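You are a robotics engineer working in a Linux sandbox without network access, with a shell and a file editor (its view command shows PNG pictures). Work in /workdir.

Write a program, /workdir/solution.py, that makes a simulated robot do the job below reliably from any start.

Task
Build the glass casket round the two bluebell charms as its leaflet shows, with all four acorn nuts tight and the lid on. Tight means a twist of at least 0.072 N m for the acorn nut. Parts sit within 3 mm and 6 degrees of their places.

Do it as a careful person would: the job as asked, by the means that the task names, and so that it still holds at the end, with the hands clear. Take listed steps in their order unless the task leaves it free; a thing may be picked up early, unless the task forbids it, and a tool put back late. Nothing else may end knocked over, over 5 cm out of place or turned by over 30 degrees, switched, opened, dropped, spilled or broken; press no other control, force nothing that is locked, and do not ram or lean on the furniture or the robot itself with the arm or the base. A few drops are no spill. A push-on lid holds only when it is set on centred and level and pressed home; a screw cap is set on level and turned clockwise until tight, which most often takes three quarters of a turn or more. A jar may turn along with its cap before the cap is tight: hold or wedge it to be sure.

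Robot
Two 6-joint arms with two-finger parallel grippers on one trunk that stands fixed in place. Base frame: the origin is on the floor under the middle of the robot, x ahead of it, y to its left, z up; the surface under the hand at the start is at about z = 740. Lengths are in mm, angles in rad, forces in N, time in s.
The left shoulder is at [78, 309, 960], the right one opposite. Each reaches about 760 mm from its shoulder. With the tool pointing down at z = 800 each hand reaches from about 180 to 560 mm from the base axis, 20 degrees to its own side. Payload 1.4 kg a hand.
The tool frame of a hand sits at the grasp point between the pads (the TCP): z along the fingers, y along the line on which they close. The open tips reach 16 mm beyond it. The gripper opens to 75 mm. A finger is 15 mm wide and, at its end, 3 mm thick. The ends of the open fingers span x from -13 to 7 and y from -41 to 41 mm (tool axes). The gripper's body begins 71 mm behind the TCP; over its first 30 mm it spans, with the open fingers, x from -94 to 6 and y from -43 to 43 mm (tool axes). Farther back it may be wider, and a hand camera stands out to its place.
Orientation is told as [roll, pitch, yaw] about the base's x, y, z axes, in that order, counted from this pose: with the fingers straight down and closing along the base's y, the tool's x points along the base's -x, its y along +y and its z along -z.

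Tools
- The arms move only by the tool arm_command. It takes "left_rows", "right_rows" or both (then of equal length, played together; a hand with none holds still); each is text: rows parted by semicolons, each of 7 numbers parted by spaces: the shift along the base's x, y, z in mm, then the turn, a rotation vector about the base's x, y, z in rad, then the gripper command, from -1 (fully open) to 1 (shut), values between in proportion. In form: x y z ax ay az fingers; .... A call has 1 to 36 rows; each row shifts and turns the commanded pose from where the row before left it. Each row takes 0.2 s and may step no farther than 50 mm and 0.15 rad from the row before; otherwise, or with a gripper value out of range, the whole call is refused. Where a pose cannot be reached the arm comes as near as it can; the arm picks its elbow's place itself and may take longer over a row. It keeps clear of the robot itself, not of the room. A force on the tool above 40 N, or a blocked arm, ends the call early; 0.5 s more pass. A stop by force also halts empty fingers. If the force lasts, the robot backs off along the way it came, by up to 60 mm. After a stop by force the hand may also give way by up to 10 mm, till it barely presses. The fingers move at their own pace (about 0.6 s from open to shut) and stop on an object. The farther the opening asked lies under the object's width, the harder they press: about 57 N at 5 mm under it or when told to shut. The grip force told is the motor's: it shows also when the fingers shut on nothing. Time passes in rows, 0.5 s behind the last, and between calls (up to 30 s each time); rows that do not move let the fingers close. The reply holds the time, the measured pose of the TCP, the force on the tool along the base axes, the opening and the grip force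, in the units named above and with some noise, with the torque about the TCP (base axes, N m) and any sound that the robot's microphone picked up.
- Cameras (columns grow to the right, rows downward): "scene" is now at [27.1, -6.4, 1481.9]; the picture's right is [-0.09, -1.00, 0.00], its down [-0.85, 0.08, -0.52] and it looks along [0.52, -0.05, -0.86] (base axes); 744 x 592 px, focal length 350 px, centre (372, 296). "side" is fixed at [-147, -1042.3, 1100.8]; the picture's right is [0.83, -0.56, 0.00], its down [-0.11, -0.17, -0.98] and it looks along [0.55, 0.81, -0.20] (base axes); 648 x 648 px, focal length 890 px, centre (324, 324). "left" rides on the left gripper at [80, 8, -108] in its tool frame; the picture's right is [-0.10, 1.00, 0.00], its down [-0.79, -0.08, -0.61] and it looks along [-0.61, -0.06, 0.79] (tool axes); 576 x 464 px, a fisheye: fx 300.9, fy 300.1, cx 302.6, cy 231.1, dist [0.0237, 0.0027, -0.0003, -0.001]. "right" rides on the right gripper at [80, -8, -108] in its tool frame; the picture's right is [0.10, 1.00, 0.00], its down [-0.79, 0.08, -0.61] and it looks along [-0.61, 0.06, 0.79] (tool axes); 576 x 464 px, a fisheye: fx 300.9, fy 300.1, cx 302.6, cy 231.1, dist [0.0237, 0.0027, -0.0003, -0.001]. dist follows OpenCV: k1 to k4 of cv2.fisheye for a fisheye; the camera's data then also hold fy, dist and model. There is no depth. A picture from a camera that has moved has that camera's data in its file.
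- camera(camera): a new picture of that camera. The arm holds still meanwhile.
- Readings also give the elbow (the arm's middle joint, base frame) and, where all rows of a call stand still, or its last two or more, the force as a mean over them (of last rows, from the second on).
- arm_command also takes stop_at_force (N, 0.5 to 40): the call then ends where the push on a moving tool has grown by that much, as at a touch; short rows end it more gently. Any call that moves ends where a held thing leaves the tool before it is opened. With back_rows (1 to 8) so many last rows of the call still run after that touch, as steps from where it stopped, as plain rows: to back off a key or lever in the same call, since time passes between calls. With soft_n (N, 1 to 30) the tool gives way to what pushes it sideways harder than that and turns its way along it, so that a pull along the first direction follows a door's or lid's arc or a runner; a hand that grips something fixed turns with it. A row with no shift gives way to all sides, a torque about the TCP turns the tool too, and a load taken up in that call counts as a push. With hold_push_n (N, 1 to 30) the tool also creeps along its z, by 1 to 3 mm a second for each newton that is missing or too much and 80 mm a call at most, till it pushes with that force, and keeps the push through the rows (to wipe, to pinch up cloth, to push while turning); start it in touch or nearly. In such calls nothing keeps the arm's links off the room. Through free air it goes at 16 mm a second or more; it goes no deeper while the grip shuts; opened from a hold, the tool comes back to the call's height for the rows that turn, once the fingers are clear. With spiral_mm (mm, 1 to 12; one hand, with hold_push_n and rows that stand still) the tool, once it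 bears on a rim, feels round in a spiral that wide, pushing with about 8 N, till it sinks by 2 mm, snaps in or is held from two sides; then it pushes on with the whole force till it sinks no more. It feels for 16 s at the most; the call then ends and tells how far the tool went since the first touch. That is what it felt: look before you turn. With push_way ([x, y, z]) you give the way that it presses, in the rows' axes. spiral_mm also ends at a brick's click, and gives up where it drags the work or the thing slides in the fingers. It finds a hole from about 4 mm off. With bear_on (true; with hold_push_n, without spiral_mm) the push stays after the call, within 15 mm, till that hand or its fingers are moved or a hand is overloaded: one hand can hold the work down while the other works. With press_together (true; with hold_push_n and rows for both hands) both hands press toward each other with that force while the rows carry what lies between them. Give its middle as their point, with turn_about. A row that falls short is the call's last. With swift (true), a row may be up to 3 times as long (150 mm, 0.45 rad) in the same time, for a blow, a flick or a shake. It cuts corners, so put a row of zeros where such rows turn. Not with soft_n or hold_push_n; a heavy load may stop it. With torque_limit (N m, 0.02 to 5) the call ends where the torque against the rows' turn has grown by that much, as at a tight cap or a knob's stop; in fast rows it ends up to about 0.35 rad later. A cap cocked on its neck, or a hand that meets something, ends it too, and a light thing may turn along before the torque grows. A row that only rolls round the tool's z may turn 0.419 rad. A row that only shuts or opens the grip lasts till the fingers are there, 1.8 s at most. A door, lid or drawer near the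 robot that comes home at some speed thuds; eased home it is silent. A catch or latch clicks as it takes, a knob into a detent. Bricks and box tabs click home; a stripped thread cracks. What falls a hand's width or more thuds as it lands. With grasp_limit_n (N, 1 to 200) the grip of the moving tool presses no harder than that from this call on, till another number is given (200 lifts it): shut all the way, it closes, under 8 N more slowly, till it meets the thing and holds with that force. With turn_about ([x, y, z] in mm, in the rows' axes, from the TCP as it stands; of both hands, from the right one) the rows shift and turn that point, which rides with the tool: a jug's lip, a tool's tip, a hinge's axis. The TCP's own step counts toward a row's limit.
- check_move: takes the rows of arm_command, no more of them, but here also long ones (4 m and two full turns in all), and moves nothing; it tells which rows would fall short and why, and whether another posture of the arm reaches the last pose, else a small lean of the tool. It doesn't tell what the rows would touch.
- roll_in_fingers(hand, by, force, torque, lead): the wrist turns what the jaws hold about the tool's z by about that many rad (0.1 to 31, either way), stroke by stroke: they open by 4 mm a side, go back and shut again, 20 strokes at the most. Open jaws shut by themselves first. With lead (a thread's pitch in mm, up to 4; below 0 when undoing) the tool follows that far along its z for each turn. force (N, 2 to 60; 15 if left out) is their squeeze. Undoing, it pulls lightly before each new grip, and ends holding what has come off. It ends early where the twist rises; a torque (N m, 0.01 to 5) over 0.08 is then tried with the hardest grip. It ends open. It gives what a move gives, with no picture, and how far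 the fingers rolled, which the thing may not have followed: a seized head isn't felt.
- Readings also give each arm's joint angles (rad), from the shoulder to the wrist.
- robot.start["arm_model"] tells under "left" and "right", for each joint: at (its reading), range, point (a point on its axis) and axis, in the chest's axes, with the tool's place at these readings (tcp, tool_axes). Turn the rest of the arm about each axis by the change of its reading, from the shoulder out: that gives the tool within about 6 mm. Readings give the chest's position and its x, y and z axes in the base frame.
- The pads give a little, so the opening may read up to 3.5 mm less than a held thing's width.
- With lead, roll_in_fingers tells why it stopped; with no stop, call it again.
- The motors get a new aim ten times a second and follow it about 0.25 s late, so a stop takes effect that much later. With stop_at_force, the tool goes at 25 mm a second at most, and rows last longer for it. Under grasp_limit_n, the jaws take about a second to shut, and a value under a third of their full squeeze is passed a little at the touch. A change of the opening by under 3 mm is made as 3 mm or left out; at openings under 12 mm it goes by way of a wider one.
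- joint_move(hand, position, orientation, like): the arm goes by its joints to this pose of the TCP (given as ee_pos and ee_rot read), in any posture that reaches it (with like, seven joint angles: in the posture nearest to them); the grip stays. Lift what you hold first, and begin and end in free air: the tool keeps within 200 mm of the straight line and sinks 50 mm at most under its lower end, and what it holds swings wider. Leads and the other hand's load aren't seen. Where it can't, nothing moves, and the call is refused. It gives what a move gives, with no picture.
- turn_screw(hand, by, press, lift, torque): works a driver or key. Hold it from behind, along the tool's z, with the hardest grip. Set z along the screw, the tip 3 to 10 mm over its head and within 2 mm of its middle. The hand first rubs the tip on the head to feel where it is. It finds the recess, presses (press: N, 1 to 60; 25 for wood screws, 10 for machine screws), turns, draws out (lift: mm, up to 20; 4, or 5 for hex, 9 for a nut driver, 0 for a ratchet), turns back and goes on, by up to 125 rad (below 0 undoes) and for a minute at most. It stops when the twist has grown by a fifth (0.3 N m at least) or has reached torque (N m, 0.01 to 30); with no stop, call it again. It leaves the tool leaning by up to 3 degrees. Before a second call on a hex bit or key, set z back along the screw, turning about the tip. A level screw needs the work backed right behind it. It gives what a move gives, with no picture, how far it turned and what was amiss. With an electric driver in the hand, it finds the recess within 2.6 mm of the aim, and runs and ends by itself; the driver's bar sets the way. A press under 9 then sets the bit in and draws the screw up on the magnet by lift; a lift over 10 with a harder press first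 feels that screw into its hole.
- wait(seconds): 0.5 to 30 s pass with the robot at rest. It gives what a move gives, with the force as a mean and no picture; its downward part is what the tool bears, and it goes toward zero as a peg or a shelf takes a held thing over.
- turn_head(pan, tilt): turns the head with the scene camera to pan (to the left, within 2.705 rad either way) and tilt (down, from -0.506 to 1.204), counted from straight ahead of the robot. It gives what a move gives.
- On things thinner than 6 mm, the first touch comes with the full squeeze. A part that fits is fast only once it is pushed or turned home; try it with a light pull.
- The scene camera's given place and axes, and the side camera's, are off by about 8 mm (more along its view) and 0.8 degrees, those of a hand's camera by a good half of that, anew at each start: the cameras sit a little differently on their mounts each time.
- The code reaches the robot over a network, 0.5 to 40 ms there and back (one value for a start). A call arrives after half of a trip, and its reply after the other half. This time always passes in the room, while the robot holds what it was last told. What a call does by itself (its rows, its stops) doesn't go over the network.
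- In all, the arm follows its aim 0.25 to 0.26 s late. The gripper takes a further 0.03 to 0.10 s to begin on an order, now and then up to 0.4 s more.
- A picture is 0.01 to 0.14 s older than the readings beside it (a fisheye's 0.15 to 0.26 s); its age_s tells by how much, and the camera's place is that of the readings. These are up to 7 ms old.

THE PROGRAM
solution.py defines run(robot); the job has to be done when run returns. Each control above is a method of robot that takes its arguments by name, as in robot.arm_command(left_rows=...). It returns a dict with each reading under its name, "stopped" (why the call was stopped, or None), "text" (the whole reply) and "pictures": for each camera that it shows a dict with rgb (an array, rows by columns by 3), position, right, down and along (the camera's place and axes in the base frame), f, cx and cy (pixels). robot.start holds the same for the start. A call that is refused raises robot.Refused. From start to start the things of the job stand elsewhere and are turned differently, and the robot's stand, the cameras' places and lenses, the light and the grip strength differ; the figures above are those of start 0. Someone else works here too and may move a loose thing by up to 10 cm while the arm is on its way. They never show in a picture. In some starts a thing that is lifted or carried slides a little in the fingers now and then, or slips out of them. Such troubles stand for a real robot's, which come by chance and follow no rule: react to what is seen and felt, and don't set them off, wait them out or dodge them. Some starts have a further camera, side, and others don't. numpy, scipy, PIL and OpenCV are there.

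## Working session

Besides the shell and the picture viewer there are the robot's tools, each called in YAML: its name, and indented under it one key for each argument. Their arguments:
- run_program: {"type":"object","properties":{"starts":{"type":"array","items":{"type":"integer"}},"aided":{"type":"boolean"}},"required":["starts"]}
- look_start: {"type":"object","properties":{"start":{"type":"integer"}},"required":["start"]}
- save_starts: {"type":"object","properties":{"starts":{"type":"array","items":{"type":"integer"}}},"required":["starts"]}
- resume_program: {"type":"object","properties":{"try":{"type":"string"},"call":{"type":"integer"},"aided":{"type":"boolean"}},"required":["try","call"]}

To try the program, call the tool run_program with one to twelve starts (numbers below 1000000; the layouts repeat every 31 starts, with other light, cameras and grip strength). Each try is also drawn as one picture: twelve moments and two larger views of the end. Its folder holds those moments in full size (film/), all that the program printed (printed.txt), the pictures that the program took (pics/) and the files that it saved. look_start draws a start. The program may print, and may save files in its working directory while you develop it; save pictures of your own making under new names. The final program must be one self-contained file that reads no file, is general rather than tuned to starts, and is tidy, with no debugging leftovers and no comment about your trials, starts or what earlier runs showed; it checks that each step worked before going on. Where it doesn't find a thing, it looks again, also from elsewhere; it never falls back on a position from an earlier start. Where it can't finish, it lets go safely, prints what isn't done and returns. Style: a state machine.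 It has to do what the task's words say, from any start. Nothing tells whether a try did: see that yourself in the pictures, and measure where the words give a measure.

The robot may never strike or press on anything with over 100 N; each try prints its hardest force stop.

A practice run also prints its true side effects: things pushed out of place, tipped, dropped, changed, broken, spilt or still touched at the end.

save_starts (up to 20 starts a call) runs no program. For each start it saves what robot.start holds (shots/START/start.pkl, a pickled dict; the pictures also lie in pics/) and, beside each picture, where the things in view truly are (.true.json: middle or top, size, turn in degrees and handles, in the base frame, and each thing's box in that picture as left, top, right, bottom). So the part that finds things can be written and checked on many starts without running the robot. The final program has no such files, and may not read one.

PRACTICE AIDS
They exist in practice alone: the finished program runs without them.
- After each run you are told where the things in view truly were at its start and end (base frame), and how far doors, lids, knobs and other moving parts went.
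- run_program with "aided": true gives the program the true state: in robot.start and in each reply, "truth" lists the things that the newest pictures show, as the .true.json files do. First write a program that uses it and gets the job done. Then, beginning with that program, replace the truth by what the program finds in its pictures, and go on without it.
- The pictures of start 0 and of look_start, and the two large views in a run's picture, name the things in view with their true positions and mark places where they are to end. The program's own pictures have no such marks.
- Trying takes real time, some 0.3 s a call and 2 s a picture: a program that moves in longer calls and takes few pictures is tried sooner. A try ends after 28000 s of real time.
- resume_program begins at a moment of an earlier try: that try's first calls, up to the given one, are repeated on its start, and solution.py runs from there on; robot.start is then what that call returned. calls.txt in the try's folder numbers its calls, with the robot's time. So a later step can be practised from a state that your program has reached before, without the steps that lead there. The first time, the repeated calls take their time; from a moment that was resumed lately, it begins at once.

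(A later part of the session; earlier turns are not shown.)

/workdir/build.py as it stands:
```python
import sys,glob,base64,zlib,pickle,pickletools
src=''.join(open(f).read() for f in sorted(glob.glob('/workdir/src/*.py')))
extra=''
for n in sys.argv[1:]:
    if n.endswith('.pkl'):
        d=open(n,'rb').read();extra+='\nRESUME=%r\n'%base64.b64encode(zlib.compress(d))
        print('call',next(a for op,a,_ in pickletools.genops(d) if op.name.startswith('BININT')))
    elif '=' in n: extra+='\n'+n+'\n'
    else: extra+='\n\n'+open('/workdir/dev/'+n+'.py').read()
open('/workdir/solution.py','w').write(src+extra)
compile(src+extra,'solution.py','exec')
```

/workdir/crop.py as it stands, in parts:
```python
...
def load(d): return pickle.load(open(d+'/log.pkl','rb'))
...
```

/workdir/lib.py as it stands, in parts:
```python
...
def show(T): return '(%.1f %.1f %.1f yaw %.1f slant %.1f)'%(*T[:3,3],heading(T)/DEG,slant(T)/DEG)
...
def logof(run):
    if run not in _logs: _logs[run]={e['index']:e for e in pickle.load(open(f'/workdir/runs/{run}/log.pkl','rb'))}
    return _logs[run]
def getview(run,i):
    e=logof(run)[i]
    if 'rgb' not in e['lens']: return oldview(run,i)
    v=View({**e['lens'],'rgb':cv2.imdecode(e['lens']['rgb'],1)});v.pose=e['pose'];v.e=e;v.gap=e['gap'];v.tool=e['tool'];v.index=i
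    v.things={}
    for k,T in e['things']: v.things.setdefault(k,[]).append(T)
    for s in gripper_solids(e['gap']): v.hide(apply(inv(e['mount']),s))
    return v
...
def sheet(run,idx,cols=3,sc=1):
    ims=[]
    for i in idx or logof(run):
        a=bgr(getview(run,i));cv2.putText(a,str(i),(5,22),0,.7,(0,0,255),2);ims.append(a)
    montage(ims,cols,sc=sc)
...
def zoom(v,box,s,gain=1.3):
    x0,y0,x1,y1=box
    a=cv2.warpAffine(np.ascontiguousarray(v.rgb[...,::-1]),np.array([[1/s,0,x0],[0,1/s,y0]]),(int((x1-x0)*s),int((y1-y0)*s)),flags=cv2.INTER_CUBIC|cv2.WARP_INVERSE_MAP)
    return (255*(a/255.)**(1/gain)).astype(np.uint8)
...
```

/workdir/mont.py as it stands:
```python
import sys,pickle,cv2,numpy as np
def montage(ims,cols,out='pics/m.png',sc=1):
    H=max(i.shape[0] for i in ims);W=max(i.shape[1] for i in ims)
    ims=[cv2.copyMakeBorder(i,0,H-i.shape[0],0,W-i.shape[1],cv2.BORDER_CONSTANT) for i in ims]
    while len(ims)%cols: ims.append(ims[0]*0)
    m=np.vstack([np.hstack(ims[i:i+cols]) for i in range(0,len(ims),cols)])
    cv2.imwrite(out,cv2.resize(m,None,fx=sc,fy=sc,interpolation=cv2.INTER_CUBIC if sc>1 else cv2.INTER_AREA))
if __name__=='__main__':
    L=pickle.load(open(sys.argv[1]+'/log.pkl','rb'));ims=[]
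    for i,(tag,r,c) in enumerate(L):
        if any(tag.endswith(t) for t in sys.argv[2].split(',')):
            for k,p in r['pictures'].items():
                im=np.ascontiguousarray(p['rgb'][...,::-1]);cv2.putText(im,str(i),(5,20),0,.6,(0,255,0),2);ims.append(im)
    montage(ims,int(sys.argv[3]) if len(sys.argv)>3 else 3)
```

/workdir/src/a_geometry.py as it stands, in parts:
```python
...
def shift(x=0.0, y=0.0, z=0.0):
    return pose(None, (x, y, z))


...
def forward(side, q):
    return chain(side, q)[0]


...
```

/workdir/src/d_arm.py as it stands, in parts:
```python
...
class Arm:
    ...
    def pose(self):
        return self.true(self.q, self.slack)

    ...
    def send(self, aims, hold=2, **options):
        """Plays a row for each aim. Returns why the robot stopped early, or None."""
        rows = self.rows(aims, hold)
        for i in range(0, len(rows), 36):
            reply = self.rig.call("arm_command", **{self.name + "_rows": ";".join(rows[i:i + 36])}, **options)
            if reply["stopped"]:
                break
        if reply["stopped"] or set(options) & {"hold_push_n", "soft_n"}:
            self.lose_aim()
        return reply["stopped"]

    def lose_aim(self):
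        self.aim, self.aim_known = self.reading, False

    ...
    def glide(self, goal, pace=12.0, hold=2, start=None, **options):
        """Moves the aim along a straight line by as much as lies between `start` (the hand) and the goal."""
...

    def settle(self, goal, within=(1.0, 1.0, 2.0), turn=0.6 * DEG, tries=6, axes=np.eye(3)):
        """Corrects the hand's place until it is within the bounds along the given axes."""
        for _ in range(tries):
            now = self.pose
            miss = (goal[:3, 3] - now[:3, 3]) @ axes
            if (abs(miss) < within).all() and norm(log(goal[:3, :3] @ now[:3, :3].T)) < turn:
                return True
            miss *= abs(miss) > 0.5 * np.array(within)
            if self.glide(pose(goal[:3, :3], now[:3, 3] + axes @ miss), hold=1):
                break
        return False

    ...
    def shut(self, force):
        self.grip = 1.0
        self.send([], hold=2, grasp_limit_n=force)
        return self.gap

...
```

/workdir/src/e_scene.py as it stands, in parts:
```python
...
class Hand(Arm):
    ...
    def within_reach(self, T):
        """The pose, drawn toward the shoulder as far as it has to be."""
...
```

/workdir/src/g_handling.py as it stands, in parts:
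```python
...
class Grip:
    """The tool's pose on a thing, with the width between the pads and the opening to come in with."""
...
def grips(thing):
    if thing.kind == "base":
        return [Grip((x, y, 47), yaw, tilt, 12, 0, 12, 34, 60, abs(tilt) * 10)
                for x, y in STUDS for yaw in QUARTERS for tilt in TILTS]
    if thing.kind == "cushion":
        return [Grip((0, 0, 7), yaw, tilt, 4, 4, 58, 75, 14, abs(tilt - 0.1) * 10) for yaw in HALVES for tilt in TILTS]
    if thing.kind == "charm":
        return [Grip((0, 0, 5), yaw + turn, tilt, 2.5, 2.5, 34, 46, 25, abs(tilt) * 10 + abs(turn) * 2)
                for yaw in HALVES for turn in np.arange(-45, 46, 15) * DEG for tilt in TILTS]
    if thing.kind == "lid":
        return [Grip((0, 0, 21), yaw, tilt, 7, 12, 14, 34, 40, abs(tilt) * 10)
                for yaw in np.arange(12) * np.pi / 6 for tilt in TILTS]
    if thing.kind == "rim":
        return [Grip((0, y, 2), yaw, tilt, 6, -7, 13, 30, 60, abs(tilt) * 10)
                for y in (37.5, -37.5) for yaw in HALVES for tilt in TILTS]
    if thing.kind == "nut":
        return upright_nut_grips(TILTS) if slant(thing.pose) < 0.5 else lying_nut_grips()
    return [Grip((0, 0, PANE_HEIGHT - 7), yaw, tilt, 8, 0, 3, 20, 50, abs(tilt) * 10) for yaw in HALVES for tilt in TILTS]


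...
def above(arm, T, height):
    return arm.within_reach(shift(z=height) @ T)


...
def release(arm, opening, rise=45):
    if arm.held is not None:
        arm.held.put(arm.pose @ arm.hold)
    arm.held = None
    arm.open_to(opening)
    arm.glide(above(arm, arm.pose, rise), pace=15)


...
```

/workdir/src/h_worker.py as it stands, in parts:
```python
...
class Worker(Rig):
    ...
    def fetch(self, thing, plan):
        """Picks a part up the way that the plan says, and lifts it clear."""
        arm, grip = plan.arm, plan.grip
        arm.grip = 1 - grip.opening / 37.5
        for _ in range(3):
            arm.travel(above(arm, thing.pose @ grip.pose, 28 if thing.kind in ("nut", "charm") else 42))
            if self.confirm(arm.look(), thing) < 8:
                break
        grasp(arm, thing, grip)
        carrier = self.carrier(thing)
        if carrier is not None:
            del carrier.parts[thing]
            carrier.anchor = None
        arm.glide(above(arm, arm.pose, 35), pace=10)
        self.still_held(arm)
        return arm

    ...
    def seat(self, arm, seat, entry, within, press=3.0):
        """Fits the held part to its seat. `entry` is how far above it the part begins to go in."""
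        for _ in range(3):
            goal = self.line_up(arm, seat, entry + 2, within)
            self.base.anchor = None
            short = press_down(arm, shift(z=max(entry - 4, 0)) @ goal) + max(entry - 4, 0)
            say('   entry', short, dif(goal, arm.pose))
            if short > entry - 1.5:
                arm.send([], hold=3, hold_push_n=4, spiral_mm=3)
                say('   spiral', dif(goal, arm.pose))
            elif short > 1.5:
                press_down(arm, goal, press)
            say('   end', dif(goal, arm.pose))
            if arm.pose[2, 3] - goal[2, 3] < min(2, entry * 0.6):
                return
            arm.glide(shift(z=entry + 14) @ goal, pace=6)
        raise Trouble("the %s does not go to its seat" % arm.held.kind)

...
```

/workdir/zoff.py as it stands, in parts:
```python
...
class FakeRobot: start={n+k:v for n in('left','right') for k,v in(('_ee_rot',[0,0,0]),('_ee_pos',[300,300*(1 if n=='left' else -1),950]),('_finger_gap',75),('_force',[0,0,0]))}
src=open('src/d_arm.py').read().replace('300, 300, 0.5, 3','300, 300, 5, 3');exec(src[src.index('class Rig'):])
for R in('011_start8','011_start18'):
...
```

resume_program:
  try: "013_start3"
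  call: 63
  aided: true

```text
start 3: the program ran to its end; ended at 253 s after 76 calls; force stops 0; side effects: casket cushion is still touched; picture: runs/019_start3/film.png
truly, at the start (base frame, mm): casket base middle [569.0, 60.0, 773.0], turned 93.0 degrees; velvet cushion middle [460.0, 72.0, 746.0], turned 80.0 degrees; bluebell charm middle [715.0, -251.0, 746.0], turned 82.0 degrees; bluebell charm middle [660.0, -382.0, 746.0], turned 86.0 degrees; long pane middle [509.0, 225.0, 771.0], turned -100.0 degrees; short pane middle [462.0, 233.0, 771.0], turned -100.0 degrees; long pane middle [414.0, 241.0, 771.0], turned -100.0 degrees; short pane middle [367.0, 249.0, 771.0], turned -100.0 degrees; casket rim middle [586.0, -115.0, 759.0], turned -81.0 degrees; casket lid middle [398.0, -65.0, 753.0], turned 165.0 degrees; acorn nut middle [422.0, -248.0, 754.0], turned 59.0 degrees; acorn nut middle [353.0, -335.0, 747.0], turned 147.0 degrees; acorn nut middle [492.0, -306.0, 746.0], turned -142.0 degrees; acorn nut middle [530.0, -209.0, 749.0], turned 82.0 degrees; acorn board middle [514.0, -260.0, 744.0], turned -92.0 degrees; fluted bead middle [460.0, -395.0, 752.0], turned 0.0 degrees
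truly, at the end (base frame, mm): casket base middle [365.0, 76.0, 773.0], turned 93.0 degrees; velvet cushion middle [364.0, 77.0, 764.0], turned -87.0 degrees; bluebell charm middle [715.0, -251.0, 746.0], turned 82.0 degrees; bluebell charm middle [660.0, -382.0, 746.0], turned 86.0 degrees; long pane middle [509.0, 225.0, 771.0], turned -100.0 degrees; short pane middle [462.0, 233.0, 771.0], turned -100.0 degrees; long pane middle [414.0, 241.0, 771.0], turned -100.0 degrees; short pane middle [367.0, 249.0, 771.0], turned -100.0 degrees; casket rim middle [586.0, -115.0, 759.0], turned -81.0 degrees; casket lid middle [398.0, -65.0, 753.0], turned 165.0 degrees; acorn nut middle [422.0, -248.0, 754.0], turned 59.0 degrees; acorn nut middle [353.0, -335.0, 747.0], turned 147.0 degrees; acorn nut middle [492.0, -306.0, 746.0], turned -142.0 degrees; acorn nut middle [530.0, -209.0, 749.0], turned 82.0 degrees; pane board middle [438.0, 237.0, 750.0], turned -100.0 degrees; rim board middle [586.0, -115.0, 748.0], turned -81.0 degrees
0 | 0.00 0.00 0.12) 6 6
[90]    hold cushion 0.42 98 (-0.03 -0.00 0.05 | 0.02 -0.02 0.08)
[90]    miss [ 0.85  0.76 -0.16] [-0.07  0.07  0.29]
[94] sight left base True (-0.30 -0.40 -0.05 | 0.00 0.00 -0.05) 6 6
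[94]    hold cushion 0.41 98 (0.27 0.16 -0.50 | 0.25 0.35 0.11)
[94]    miss [-0.44 -0.66 -0.67] [-0.41 -0.17  0.12]
[102] sight left base True (-0.17 0.04 0.08 | 0.00 0.00 0.11) 6 6
[102]    hold cushion 0.41 98 (-0.29 -0.07 0.52 | -0.37 -0.35 -0.20)
[102]    miss [0.01 0.28 0.73] [0.51 0.35 0.06]
[105]    entry 2.45 (0.18 -0.67 2.45 | -0.62 -0.53 -0.09)
[106]    spiral (-0.12 -0.58 1.88 | -0.67 -0.27 0.56)
[106]    end (-0.12 -0.58 1.88 | -0.67 -0.27 0.56)
[109] sight left base True (-0.30 -0.25 -0.18 | 0.00 0.00 -0.12) None 7
[109]    hold cushion 0.42 98 (0.13 -0.04 -0.19 | 0.19 0.11 0.07)
[109]    miss [-0.32  0.03 -1.84] [ 0.16 -0.38  0.62]
[113] sight left base True (0.50 0.25 -0.25 | 0.00 0.00 0.08) 7 7
[113]    hold cushion 0.43 98 (-0.09 -0.06 0.16 | -0.04 -0.11 0.04)
[113]    miss [ 0.66  0.18 -0.43] [-0.05  0.09  0.25]
[123] sight left base True (-0.30 -0.18 -0.01 | 0.00 0.00 -0.05) 7 7
[123]    hold cushion 0.41 98 (0.17 0.05 -0.36 | -0.17 0.27 -0.12)
[123]    miss [-1.43 -0.42 -0.72] [-0.18  0.35 -0.41]
[126] sight left base True (-0.26 -0.14 0.20 | 0.00 0.00 -0.06) 7 7
[126]    hold cushion 0.42 98 (-0.04 0.07 0.09 | 0.17 -0.05 0.15)
[126]    miss [-0.48 -0.36 -1.18] [-0.1  -0.31  0.13]
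[137]    entry 2.76 (0.76 -1.83 2.76 | -0.26 -0.34 0.00)
[138]    spiral (0.19 -2.39 2.20 | -0.74 -0.32 -0.95)
[138]    end (0.19 -2.39 2.20 | -0.74 -0.32 -0.95)
Traceback (most recent call last):
  File "solution.py", line 1599, in run
    try: f(Spy(robot))
         ~^^^^^^^^^^^^
  File "solution.py", line 1630, in run
    a=w.fetch(C,p);w.seat(a,seat,2.3,.6);release(a,66,60);B.parts[C]=seat
                   ~~~~~~^^^^^^^^^^^^^^^
  File "solution.py", line 1524, in seat
    raise Trouble("the %s does not go to its seat" % arm.held.kind)
<run_path>.Trouble: the cushion does not go to its seat
Traceback (most recent call last):
  File "solution.py", line 1599, in run
    try: f(Spy(robot))
         ~^^^^^^^^^^^^
  File "solution.py", line 1630, in run
    a=w.fetch(C,p);w.seat(a,seat,2.3,.6);release(a,66,60);B.parts[C]=seat
                   ~~~~~~^^^^^^^^^^^^^^^
  File "solution.py", line 1524, in seat
    raise Trouble("the %s does not go to its seat" % arm.held.kind)
<run_path>.Trouble: the cushion does not go to its seat

[139] real time 167.36
```

```bash
cd /workdir; head -50 runs/019_start3/printed.txt; python3 - <<'E'
from lib import *
print(list(logof('019_start3')))
M=pickle.load(open('runs/019_start3/moves.pkl','rb'))
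for m in M:
    a=forward(1,m['qa']);r=forward(1,m['q'])
    print(m['call'],m['arm'][0],m['known'],m['n'],m['hold'],show(m['pose']),'lag',r[:3,3]-a[:3,3],'F',m['force'],m['gap'],m['opt'])
sheet('019_start3',[86,102,109,126])
E
```

```text
[63] plan left tilt 5.0 cost 1.35 (360.4 83.8 751.6 yaw -85.5 slant 0.0)
[65] sight left cushion True (1.41 -0.17 -0.22 | 0.00 0.00 0.08) 1 1
[72] sight left base True (0.17 -0.05 0.51 | 0.00 0.00 -0.10) 5 5
[72]    hold cushion 0.38 98 (0.68 0.01 -0.95 | 0.06 0.04 0.08)
[72]    miss [ -0.8   -1.84 -17.23] [-0.29  0.16 -0.65]
[76] sight left base True (-0.20 -0.44 0.20 | 0.00 0.00 -0.03) 5 5
[76]    hold cushion 0.41 98 (0.13 -0.08 -0.18 | -0.01 0.13 -0.05)
[76]    miss [ 0.06 -0.22  1.11] [-0.04 -0.03  0.2 ]
[79]    entry 2.06 (0.15 -0.07 2.06 | -0.07 -0.09 -0.19)
[80]    spiral (-0.32 -1.17 2.10 | -0.60 0.04 -1.05)
[80]    end (-0.32 -1.17 2.10 | -0.60 0.04 -1.05)
[83] sight left base True (-0.22 -0.24 -0.05 | 0.00 0.00 -0.16) None 6
[83]    hold cushion 0.39 98 (0.02 -0.07 -0.04 | 0.03 0.00 -0.00)
[83]    miss [ 1.74 -2.16 -0.68] [-0.22 -0.49 -0.37]
[90] sight left base True (0.53 0.49 -0.10 | 0.00 0.00 0.12) 6 6
[90]    hold cushion 0.42 98 (-0.03 -0.00 0.05 | 0.02 -0.02 0.08)
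[90]    miss [ 0.85  0.76 -0.16] [-0.07  0.07  0.29]
[94] sight left base True (-0.30 -0.40 -0.05 | 0.00 0.00 -0.05) 6 6
[94]    hold cushion 0.41 98 (0.27 0.16 -0.50 | 0.25 0.35 0.11)
[94]    miss [-0.44 -0.66 -0.67] [-0.41 -0.17  0.12]
[102] sight left base True (-0.17 0.04 0.08 | 0.00 0.00 0.11) 6 6
[102]    hold cushion 0.41 98 (-0.29 -0.07 0.52 | -0.37 -0.35 -0.20)
[102]    miss [0.01 0.28 0.73] [0.51 0.35 0.06]
[105]    entry 2.45 (0.18 -0.67 2.45 | -0.62 -0.53 -0.09)
[106]    spiral (-0.12 -0.58 1.88 | -0.67 -0.27 0.56)
[106]    end (-0.12 -0.58 1.88 | -0.67 -0.27 0.56)
[109] sight left base True (-0.30 -0.25 -0.18 | 0.00 0.00 -0.12) None 7
[109]    hold cushion 0.42 98 (0.13 -0.04 -0.19 | 0.19 0.11 0.07)
[109]    miss [-0.32  0.03 -1.84] [ 0.16 -0.38  0.62]
[113] sight left base True (0.50 0.25 -0.25 | 0.00 0.00 0.08) 7 7
[113]    hold cushion 0.43 98 (-0.09 -0.06 0.16 | -0.04 -0.11 0.04)
[113]    miss [ 0.66  0.18 -0.43] [-0.05  0.09  0.25]
[123] sight left base True (-0.30 -0.18 -0.01 | 0.00 0.00 -0.05) 7 7
[123]    hold cushion 0.41 98 (0.17 0.05 -0.36 | -0.17 0.27 -0.12)
[123]    miss [-1.43 -0.42 -0.72] [-0.18  0.35 -0.41]
[126] sight left base True (-0.26 -0.14 0.20 | 0.00 0.00 -0.06) 7 7
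[126]    hold cushion 0.42 98 (-0.04 0.07 0.09 | 0.17 -0.05 0.15)
[126]    miss [-0.48 -0.36 -1.18] [-0.1  -0.31  0.13]
[137]    entry 2.76 (0.76 -1.83 2.76 | -0.26 -0.34 0.00)
[138]    spiral (0.19 -2.39 2.20 | -0.74 -0.32 -0.95)
[138]    end (0.19 -2.39 2.20 | -0.74 -0.32 -0.95)
Traceback (most recent call last):
  File "solution.py", line 1599, in run
    try: f(Spy(robot))
         ~^^^^^^^^^^^^
  File "solution.py", line 1630, in run
    a=w.fetch(C,p);w.seat(a,seat,2.3,.6);release(a,66,60);B.parts[C]=seat
                   ~~~~~~^^^^^^^^^^^^^^^
  File "solution.py", line 1524, in seat
    raise Trouble("the %s does not go to its seat" % arm.held.kind)
[65, 72, 76, 83, 90, 94, 102, 109, 113, 123, 126]
64 l True 11 2 (456.9 84.1 807.0 yaw 75.6 slant 175.5) lag [ 1.75 -0.13  3.78] F [-0.3 -0.4  0. ] 75.0 {}
66 l True 7 1 (455.5 83.1 762.9 yaw 84.1 slant 174.7) lag [1.16 0.06 2.51] F [0.6 0.4 0.8] 75.0 {}
67 l True 1 1 (455.9 82.6 761.6 yaw 78.2 slant 174.9) lag [ 1.82 -0.12  3.06] F [ 0.8 -0.1  0. ] 75.0 {}
68 l True 0 2 (454.3 83.7 758.6 yaw 81.7 slant 174.7) lag [ 0.02  0.68 -0.04] F [ 1.   0.3 -0.4] 57.8 {'grasp_limit_n': 14}
69 l True 7 2 (452.5 84.1 786.8 yaw 94.0 slant 174.5) lag [-1.88  1.23 -6.96] F [ 0.1 -0.6 -0.5] 57.8 {}
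71 l True 51 2 (361.3 84.5 792.3 yaw -80.8 slant 174.9) lag [0.42 0.47 2.94] F [-0.7  0.   1.1] 57.8 {}
73 l True 6 1 (360.7 83.4 774.9 yaw -87.4 slant 174.9) lag [0.63 1.38 1.82] F [-0.8  1.8  0. ] 57.8 {}
74 l True 1 1 (360.5 82.4 773.8 yaw -84.0 slant 174.6) lag [0.65 1.3  0.68] F [-0.9  1.7  0.9] 57.8 {}
75 l True 0 1 (360.4 82.3 774.0 yaw -86.4 slant 174.6) lag [0.55 1.2  0.88] F [-0.8  0.2 -0.2] 57.8 {}
77 l True 1 1 (360.5 81.9 773.3 yaw -83.0 slant 174.5) lag [0.6  1.11 3.3 ] F [0.6 0.  1.9] 57.8 {}
78 l True 1 1 (360.5 81.9 773.1 yaw -83.1 slant 174.5) lag [0.78 1.09 6.11] F [0.6 0.8 3.2] 57.8 {}
79 l True 1 1 (360.5 81.9 772.8 yaw -83.1 slant 174.5) lag [0.93 1.02 8.83] F [0.9 0.8 4.4] 57.8 {}
80 l False 0 3 (360.1 80.8 772.8 yaw -87.2 slant 174.0) lag [0. 0. 0.] F [-1.2  0.8  4.3] 57.8 {'hold_push_n': 4, 'spiral_mm': 3}
81 l False 6 2 (359.3 83.5 775.1 yaw -92.1 slant 174.7) lag [ -1.01   1.55 -12.09] F [-0.7  0.2  0.3] 57.8 {}
82 l False 1 2 (358.7 84.0 775.9 yaw -94.3 slant 174.8) lag [ -1.58   2.04 -13.3 ] F [ 0.3  0.2 -0.2] 57.8 {}
84 l False 1 1 (360.3 83.8 775.3 yaw -83.4 slant 174.8) lag [-0.32  1.48 -0.73] F [-0.3  0.1 -0.4] 57.8 {}
85 l False 1 1 (359.8 81.5 776.0 yaw -85.1 slant 174.7) lag [-0.93  1.09 -0.07] F [-0.4  0.8 -0.4] 57.8 {}
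86 l False 1 1 (361.0 80.5 776.4 yaw -80.5 slant 174.5) lag [-0.14 -0.04  1.41] F [ 2.8 -1.8 -0.7] 57.8 {}
87 l False 1 1 (361.1 80.5 775.9 yaw -80.7 slant 174.5) lag [ 1.12 -0.72  2.39] F [ 0.2  0.9 -0.2] 57.8 {}
88 l False 1 1 (359.9 81.5 775.1 yaw -82.7 slant 174.6) lag [ 0.95 -0.75  2.56] F [ 1.  -0.6  0.1] 57.8 {}
89 l False 0 1 (359.9 81.5 775.1 yaw -82.7 slant 174.6) lag [ 0.95 -0.65  2.56] F [ 0.7 -0.4 -1. ] 57.8 {}
91 l False 1 1 (359.6 81.6 775.0 yaw -82.1 slant 174.6) lag [ 0.11 -0.74  2.46] F [-0.4  0.6  0.3] 57.8 {}
92 l False 1 1 (360.7 82.2 775.0 yaw -82.0 slant 174.6) lag [ 0.29 -0.52  2.46] F [-1.5  1.3  0.2] 57.8 {}
93 l False 0 1 (360.7 82.2 775.1 yaw -82.0 slant 174.6) lag [ 0.29 -0.52  2.56] F [-0.2  1.5  0.1] 57.8 {}
95 l False 1 1 (360.8 81.1 774.9 yaw -82.1 slant 174.3) lag [ 0.88 -0.97  2.38] F [ 0.9 -0.4 -0.7] 57.8 {}
96 l False 1 1 (360.2 82.4 773.4 yaw -84.0 slant 174.1) lag [ 0.87 -0.13  0.87] F [-0.2 -1.3  0.9] 57.8 {}
97 l False 1 1 (360.3 82.5 773.5 yaw -83.9 slant 174.2) lag [ 0.51  0.12 -0.05] F [-0.6  0.4 -0.5] 57.8 {}
98 l False 1 1 (360.9 82.9 773.9 yaw -73.8 slant 174.2) lag [ 0.46  0.53 -0.56] F [ 1.  -1.7 -0.2] 57.8 {}
99 l False 1 1 (361.4 82.1 775.6 yaw -74.6 slant 174.3) lag [1.68 1.08 1.17] F [-0.6  0.8 -1.2] 57.8 {}
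100 l False 1 1 (360.1 81.7 774.2 yaw -80.4 slant 174.0) lag [1.61 1.23 0.95] F [ 0.1  0.1 -0.9] 57.8 {}
101 l False 0 1 (360.1 81.7 774.3 yaw -80.4 slant 174.0) lag [1.61 1.23 1.05] F [ 1.2 -0.3  0.3] 57.8 {}
103 l False 1 1 (360.4 81.2 773.5 yaw -77.0 slant 173.9) lag [1.77 0.52 3.37] F [ 0.3 -0.4  0.9] 57.8 {}
104 l False 1 1 (360.4 81.2 773.4 yaw -77.0 slant 173.9) lag [ 2.02 -0.08  6.29] F [ 0.8 -0.3  1.6] 57.8 {}
105 l False 1 1 (360.4 81.2 773.1 yaw -77.1 slant 173.9) lag [ 2.28 -0.59  9.  ] F [ 1.4 -1.2  3.6] 57.8 {}
106 l False 0 3 (360.1 81.3 772.5 yaw -81.4 slant 173.9) lag [0. 0. 0.] F [-1.4 -0.2  5.2] 57.8 {'hold_push_n': 4, 'spiral_mm': 3}
107 l False 6 2 (361.2 81.1 776.0 yaw -88.7 slant 174.3) lag [  0.64  -1.33 -10.97] F [-0.9  1.1  0. ] 57.8 {}
108 l False 1 2 (360.3 81.6 776.6 yaw -90.8 slant 174.3) lag [  0.05  -0.47 -12.38] F [-0.7 -0.4 -0.4] 57.8 {}
110 l False 1 1 (360.8 83.1 775.4 yaw -82.3 slant 174.7) lag [ 0.73  1.31 -0.17] F [ 0.6 -0.1 -1.1] 57.8 {}
111 l False 1 1 (359.9 81.6 774.9 yaw -81.5 slant 174.6) lag [0.46 1.09 0.16] F [ 0.8 -0.1 -0.9] 57.8 {}
112 l False 0 1 (359.8 81.6 774.9 yaw -81.5 slant 174.6) lag [0.36 1.09 0.16] F [ 0.4 -1.2  0.7] 57.8 {}
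114 l False 1 1 (359.6 81.6 774.9 yaw -80.6 slant 174.7) lag [-0.55  0.89  0.16] F [ 0.1  0.5 -0.3] 57.8 {}
115 l False 1 1 (359.6 81.7 774.9 yaw -80.7 slant 174.7) lag [-0.97  1.4   0.15] F [ 0.6 -0.2  0.2] 57.8 {}
116 l False 1 1 (360.8 79.9 776.2 yaw -82.7 slant 174.3) lag [0.02 0.51 1.45] F [-1.5  0.9  0. ] 57.8 {}
117 l False 1 1 (360.9 80.5 776.2 yaw -81.5 slant 174.4) lag [ 0.32 -0.9   3.18] F [-0.9  0.9  0.4] 57.8 {}
118 l False 1 1 (361.1 80.7 775.0 yaw -81.4 slant 174.5) lag [ 1.   -1.91  3.71] F [ 0.3 -0.3 -0.2] 57.8 {}
119 l False 1 1 (359.6 83.0 773.4 yaw -84.8 slant 174.7) lag [ 0.21 -0.72  2.04] F [-0.5 -0.4  1.1] 57.8 {}
120 l False 1 1 (359.5 83.1 773.4 yaw -84.4 slant 174.6) lag [-0.68  0.57  0.98] F [-0.1 -0.1  0.4] 57.8 {}
121 l False 1 1 (361.7 81.7 775.2 yaw -78.8 slant 174.4) lag [0.53 0.47 1.71] F [ 2.2 -2.3 -0.7] 57.8 {}
122 l False 0 1 (361.5 81.8 774.9 yaw -78.7 slant 174.4) lag [0.23 0.37 1.41] F [ 0.1 -0.5  0.3] 57.8 {}
124 l False 1 1 (360.4 81.7 775.6 yaw -89.9 slant 174.5) lag [0.58 0.72 2.13] F [-1.4  1.   0.1] 57.8 {}
125 l False 0 1 (360.4 81.7 775.6 yaw -89.9 slant 174.5) lag [0.58 0.72 2.13] F [-1.  -0.7 -0.4] 57.8 {}
127 l False 1 1 (361.1 81.6 774.5 yaw -81.5 slant 174.4) lag [1.37 0.16 2.17] F [ 0.6  0.3 -0.6] 57.8 {}
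128 l False 1 1 (359.9 82.6 773.3 yaw -83.7 slant 174.5) lag [1.04 0.75 0.98] F [ 1.2 -1.7 -0.5] 57.8 {}
129 l False 1 1 (359.8 82.6 773.4 yaw -83.7 slant 174.5) lag [ 1.    1.94 -0.08] F [ 0.7 -0.1 -1.7] 57.8 {}
130 l False 1 1 (359.3 81.9 773.6 yaw -84.3 slant 174.4) lag [ 0.45  2.48 -0.95] F [ 0.   0.6 -0.5] 57.8 {}
131 l False 1 1 (359.1 81.6 773.7 yaw -84.2 slant 174.4) lag [-0.25  2.75 -1.72] F [-0.4 -0.6 -0.4] 57.8 {}
132 l False 1 1 (359.6 81.2 774.2 yaw -83.9 slant 174.3) lag [-0.35  2.62 -1.24] F [ 0.5  0.4 -0.9] 57.8 {}
133 l False 0 1 (359.6 81.2 774.2 yaw -83.9 slant 174.3) lag [-0.35  2.62 -1.24] F [ 0.6  0.9 -0.7] 57.8 {}
134 l False 1 1 (360.5 79.8 774.6 yaw -81.3 slant 174.3) lag [0.14 0.89 2.28] F [-0.9  0.9 -0.8] 57.8 {}
135 l False 1 1 (361.0 79.2 774.4 yaw -77.4 slant 174.1) lag [ 1.26 -0.72  5.1 ] F [-0.1  0.  -0.9] 57.8 {}
136 l False 1 1 (360.6 79.5 773.1 yaw -77.4 slant 174.1) lag [ 1.82 -1.43  6.82] F [-0.2 -0.5  1.9] 57.8 {}
137 l False 1 1 (360.5 79.6 772.9 yaw -77.3 slant 174.1) lag [ 2.73 -2.14  9.64] F [ 0.7 -1.8  4.4] 57.8 {}
138 l False 0 3 (360.0 79.0 772.3 yaw -79.8 slant 173.6) lag [0. 0. 0.] F [-3.5  2.9  5.5] 57.8 {'hold_push_n': 4, 'spiral_mm': 3}
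139 l False 6 2 (359.4 82.4 776.0 yaw -86.8 slant 174.6) lag [  0.09   1.57 -10.53] F [-1.   0.5  0.4] 57.8 {}Traceback (most recent call last):
  File "<stdin>", line 7, in <module>
  File "/workdir/lib.py", line 24, in sheet
    a=bgr(getview(run,i));cv2.putText(a,str(i),(5,22),0,.7,(0,0,255),2);ims.append(a)
          ~~~~~~~^^^^^^^
  File "/workdir/lib.py", line 11, in getview
    e=logof(run)[i]
      ~~~~~~~~~~^^^
KeyError: 86
```

```bash
cd /workdir; python3 - <<'E'
from lib import *
r='019_start3'
ims=[]
for i in (76,109):
    v=getview(r,i);B=v.things['base'][0];C=v.things['cushion'][0]
    ims.append(zoom(v,(150,130,470,400),2.6,1.6))
montage(ims,2)
E
cat shots/0/pics/*scene.true.json | head -c 1500; ls shots/0 shots/0/pics start0 start0/pics
```

```text
{"time_s": 0.0, "things": [{"name": "casket base", "centre": [533.0, 13.0, 773.0], "size": [130.0, 90.0, 67.0], "yaw": -116.0, "tilt": 0, "foot_top_z": [740.0, 807.0], "box": [308, 238, 373, 293]}, {"name": "velvet cushion", "centre": [390.0, 52.0, 746.0], "size": [98.0, 58.0, 12.0], "yaw": 155.0, "tilt": 0, "foot_top_z": [740.0, 752.0], "box": [307, 302, 348, 348]}, {"name": "bluebell charm", "centre": [571.0, -310.0, 754.0], "size": [34.0, 52.0, 12.0], "yaw": -86.0, "tilt": 0, "foot_top_z": [748.0, 760.0], "box": [460, 246, 466, 257]}, {"name": "bluebell charm", "centre": [356.0, -260.0, 749.0], "size": [34.0, 52.0, 12.0], "yaw": 58.0, "tilt": 19, "foot_top_z": [733.0, 764.0], "box": [460, 315, 475, 337]}, {"name": "long pane", "centre": [608.0, 225.0, 771.0], "size": [108.0, 3.0, 46.0], "yaw": -105.0, "tilt": 0, "foot_top_z": [748.0, 793.0], "box": [231, 237, 277, 256]}, {"name": "short pane", "centre": [562.0, 237.0, 771.0], "size": [68.0, 3.0, 46.0], "yaw": -105.0, "tilt": 0, "foot_top_z": [748.0, 793.0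], "box": [231, 254, 264, 270]}, {"name": "long pane", "centre": [516.0, 250.0, 771.0], "size": [108.0, 3.0, 46.0], "yaw": -105.0, "tilt": 0, "foot_top_z": [748.0, 793.0], "box": [215, 269, 265, 287]}, {"name": "short pane", "centre": [469.0, 263.0, 771.0], "size": [68.0, 3.0, 46.0], "yaw": -105.0, "tilt": 0, "foot_top_z": [748.0, 793.0], "box": [215, 288, 250, 303]}, {"name": "casket rim", "centre": [585.0, -155.0, 759.0], "size": [128.0, 88.0, 4.0], "yaw": -90.0, "tilt":shots/0:
pics
start.pkl

shots/0/pics:
000_left.json
000_left.png
000_left.true.json
000_right.json
000_right.png
000_right.true.json
000_scene.json
000_scene.png
000_scene.true.json
000_side.json
000_side.png
000_side.true.json

start0:
pics

start0/pics:
000_left.json
000_left.png
000_right.json
000_right.png
000_scene.json
000_scene.png
000_side.json
000_side.png
```

View /workdir/pics/m.png

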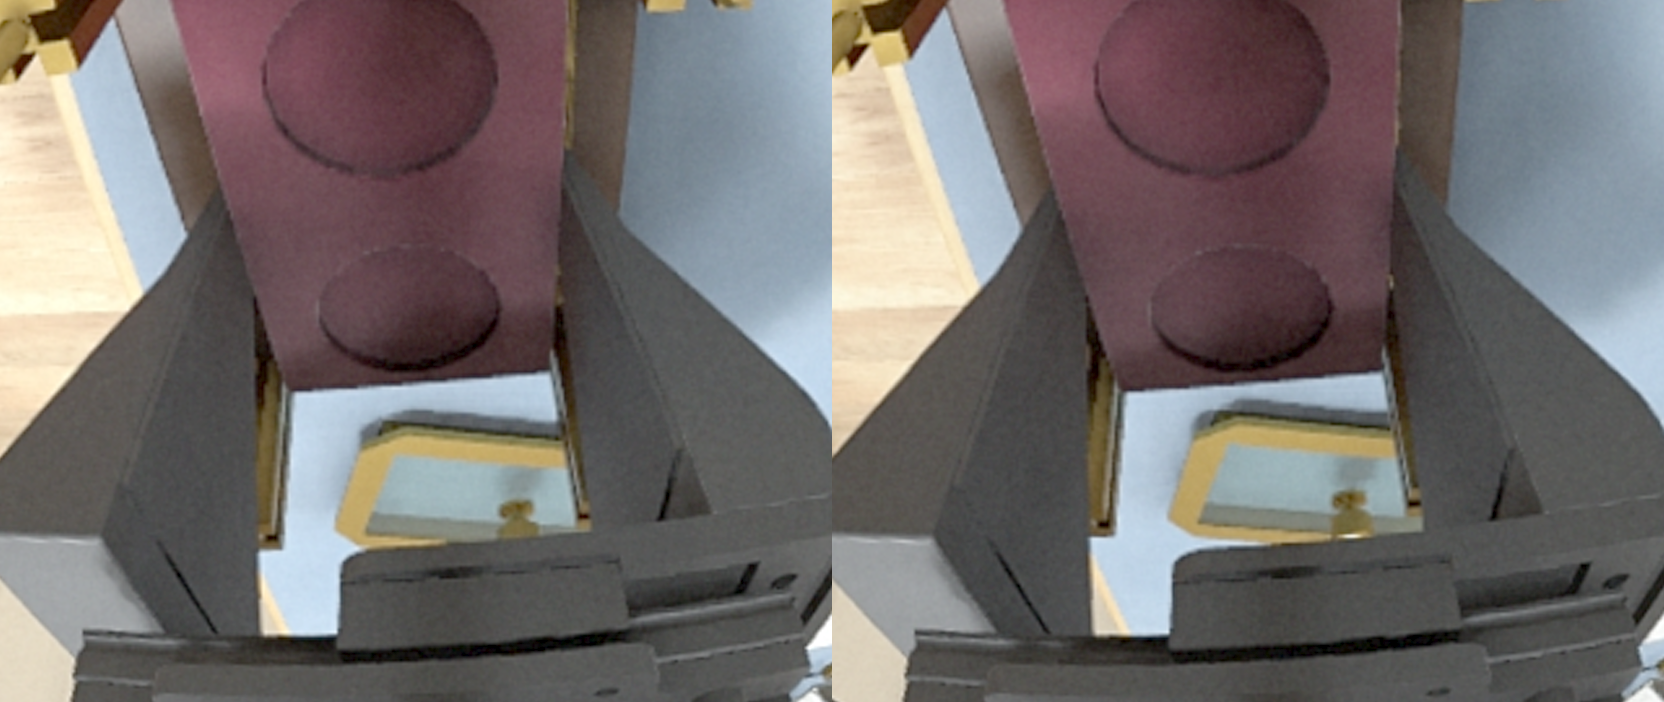

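```bash
cd /workdir; python3 - <<'E'
import re
def sub(f,a,b):
    s=open(f).read();assert a in s,(f,a);open(f,'w').write(s.replace(a,b))
sub('src/g_handling.py','Grip((0, 0, 7), yaw, tilt, 4, 4, 58, 75, 14','Grip((0, 0, 8), yaw, tilt, 3, 5.5, 58, 75, 14')
sub('src/d_arm.py','''        self.grip = 1.0
        self.send([], hold=2, grasp_limit_n=force)
''','''        if self.aim_known and self.reading[2, 3] > self.aim[2, 3] + 1:
            self.send([shift(z=self.reading[2, 3] - self.aim[2, 3]) @ self.aim], hold=0)
        self.grip = 1.0
        self.send([], hold=2, grasp_limit_n=force)
''')
sub('src/d_arm.py','''        if reply["stopped"] or set(options) & {"hold_push_n", "soft_n"}:
            self.lose_aim()
''','''        if reply["stopped"] or set(options) & {"hold_push_n", "soft_n"}:
            self.lose_aim()
            self.aim = shift(z=-options.get("hold_push_n", -4) - 4) @ self.aim
''')
sub('src/d_arm.py','''    def settle(''','''    def rise(self, height, pace=10.0):
        """Lifts the hand straight up, as far as the arm reaches."""
        goal = self.within_reach(shift(z=height) @ self.pose)
        for _ in range(3):
            if goal[2, 3] - self.pose[2, 3] < 3:
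                break
            self.glide(shift(z=max(self.reading[2, 3] - self.aim[2, 3], -5) + 5) @ goal, pace, hold=1)

    def settle(''')
sub('src/g_handling.py','arm.glide(above(arm, arm.pose, rise), pace=15)','arm.rise(rise, 15)')
sub('src/h_worker.py','arm.glide(above(arm, arm.pose, 35), pace=10)','arm.rise(30)')
sub('src/h_worker.py','arm.glide(shift(z=entry + 14) @ goal, pace=6)','arm.rise(14, 6)')
E
cat > ed.py <<'E'
def sub(f,a,b,n=1):
    f='/workdir/'+f;s=open(f).read();assert s.count(a)>=1,(f,a);assert n==0 or s.count(a)==n,(f,a,s.count(a));open(f,'w').write(s.replace(a,b))
E
cat >> lib.py <<'E'
def moves(run,lo=0,hi=1e9):
    for m in pickle.load(open(f'/workdir/runs/{run}/moves.pkl','rb')):
        if lo<=m['call']<=hi:
            s=1 if m['arm']=='left' else -1
            a=forward(s,m['qa']);r=forward(s,m['q'])
            print(m['call'],m['arm'][0],'K' if m['known'] else '?',m['n'],m['hold'],np.round(m['pose'][:3,3],1),'lag',np.round(r[:3,3]-a[:3,3],1),'F',m['force'],m['gap'],m['opt'] or '')
E
python3 build.py dbg x8 runs/013_start3/ck_base.pkl QUIET=True
```

```text
call 63
```

resume_program:
  try: "013_start3"
  call: 63
  aided: true

```text
start 3: the program ran to its end; ended at 170 s after 28 calls; force stops 0; side effects: none; picture: runs/020_start3/film.png
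truly, at the start (base frame, mm): casket base middle [569.0, 60.0, 773.0], turned 93.0 degrees; velvet cushion middle [460.0, 72.0, 746.0], turned 80.0 degrees; bluebell charm middle [715.0, -251.0, 746.0], turned 82.0 degrees; bluebell charm middle [660.0, -382.0, 746.0], turned 86.0 degrees; long pane middle [509.0, 225.0, 771.0], turned -100.0 degrees; short pane middle [462.0, 233.0, 771.0], turned -100.0 degrees; long pane middle [414.0, 241.0, 771.0], turned -100.0 degrees; short pane middle [367.0, 249.0, 771.0], turned -100.0 degrees; casket rim middle [586.0, -115.0, 759.0], turned -81.0 degrees; casket lid middle [398.0, -65.0, 753.0], turned 165.0 degrees; acorn nut middle [422.0, -248.0, 754.0], turned 59.0 degrees; acorn nut middle [353.0, -335.0, 747.0], turned 147.0 degrees; acorn nut middle [492.0, -306.0, 746.0], turned -142.0 degrees; acorn nut middle [530.0, -209.0, 749.0], turned 82.0 degrees; acorn board middle [514.0, -260.0, 744.0], turned -92.0 degrees; fluted bead middle [460.0, -395.0, 752.0], turned 0.0 degrees
truly, at the end (base frame, mm): casket base middle [365.0, 76.0, 773.0], turned 93.0 degrees; velvet cushion middle [365.0, 76.0, 758.0], turned -87.0 degrees; bluebell charm middle [715.0, -251.0, 746.0], turned 82.0 degrees; bluebell charm middle [660.0, -382.0, 746.0], turned 86.0 degrees; long pane middle [509.0, 225.0, 771.0], turned -100.0 degrees; short pane middle [462.0, 233.0, 771.0], turned -100.0 degrees; long pane middle [414.0, 241.0, 771.0], turned -100.0 degrees; short pane middle [367.0, 249.0, 771.0], turned -100.0 degrees; casket rim middle [586.0, -115.0, 759.0], turned -81.0 degrees; casket lid middle [398.0, -65.0, 753.0], turned 165.0 degrees; acorn nut middle [422.0, -248.0, 754.0], turned 59.0 degrees; acorn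 nut middle [353.0, -335.0, 747.0], turned 147.0 degrees; acorn nut middle [492.0, -306.0, 746.0], turned -142.0 degrees; acorn nut middle [530.0, -209.0, 749.0], turned 82.0 degrees; acorn board middle [514.0, -260.0, 744.0], turned -92.0 degrees; rim board middle [586.0, -115.0, 748.0], turned -81.0 degrees
[63] plan left tilt 5.0 cost 0.25 (360.4 83.8 751.6 yaw -85.5 slant 0.0)
[73]    hold cushion 0.42 101 (0.81 0.04 -1.12 | 0.45 0.12 0.06)
[73]    miss [ -0.73  -2.42 -15.75] [-0.56 -0.18 -0.01]
[76]    hold cushion 0.42 101 (0.20 -0.06 -0.34 | 0.09 0.25 -0.01)
[76]    miss [-0.5  -0.65 -1.49] [-0.24 -0.13  0.03]
[79]    hold cushion 0.4 101 (-0.04 -0.03 0.07 | 0.08 -0.08 0.04)
[79]    miss [0.56 0.   1.24] [ 0.07 -0.06  0.16]
[83]    entry -0.26 (0.13 -0.55 -0.26 | -0.19 -0.06 -0.24)
[83]    end (0.13 -0.55 -0.26 | -0.19 -0.06 -0.24)
[86] cushion 0.41 (-0.20 -0.61 0.27 | 0.10 0.17 0.10)
[91] charm (728.5 -235.6 739.9 yaw -176.9 slant 0.0)
Traceback (most recent call last):
  File "solution.py", line 1610, in run
    try: f(Spy(robot))
         ~^^^^^^^^^^^^
  File "solution.py", line 1646, in run
    p=P(plan(w,ch,[(B.pose@flat(x*RECESS,-.7*s,FLOOR+RECESS_FLOOR,s*np.pi/2),0) for s in ways]));seat=inv(B.pose)@p.target;ways=(np.sign(seat[1,0]),)
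  File "solution.py", line 1630, in P
    def P(p): say('plan',p.arm.name,'tilt',p.grip.tilt/DEG,'cost',p.cost,show(p.target));return p
                         ^^^^^
AttributeError: 'NoneType' object has no attribute 'arm'
Traceback (most recent call last):
  File "solution.py", line 1610, in run
    try: f(Spy(robot))
         ~^^^^^^^^^^^^
  File "solution.py", line 1646, in run
    p=P(plan(w,ch,[(B.pose@flat(x*RECESS,-.7*s,FLOOR+RECESS_FLOOR,s*np.pi/2),0) for s in ways]));seat=inv(B.pose)@p.target;ways=(np.sign(seat[1,0]),)
  File "solution.py", line 1630, in P
    def P(p): say('plan',p.arm.name,'tilt',p.grip.tilt/DEG,'cost',p.cost,show(p.target));return p
                         ^^^^^
AttributeError: 'NoneType' object has no attribute 'arm'

[91] real time 49.52
```

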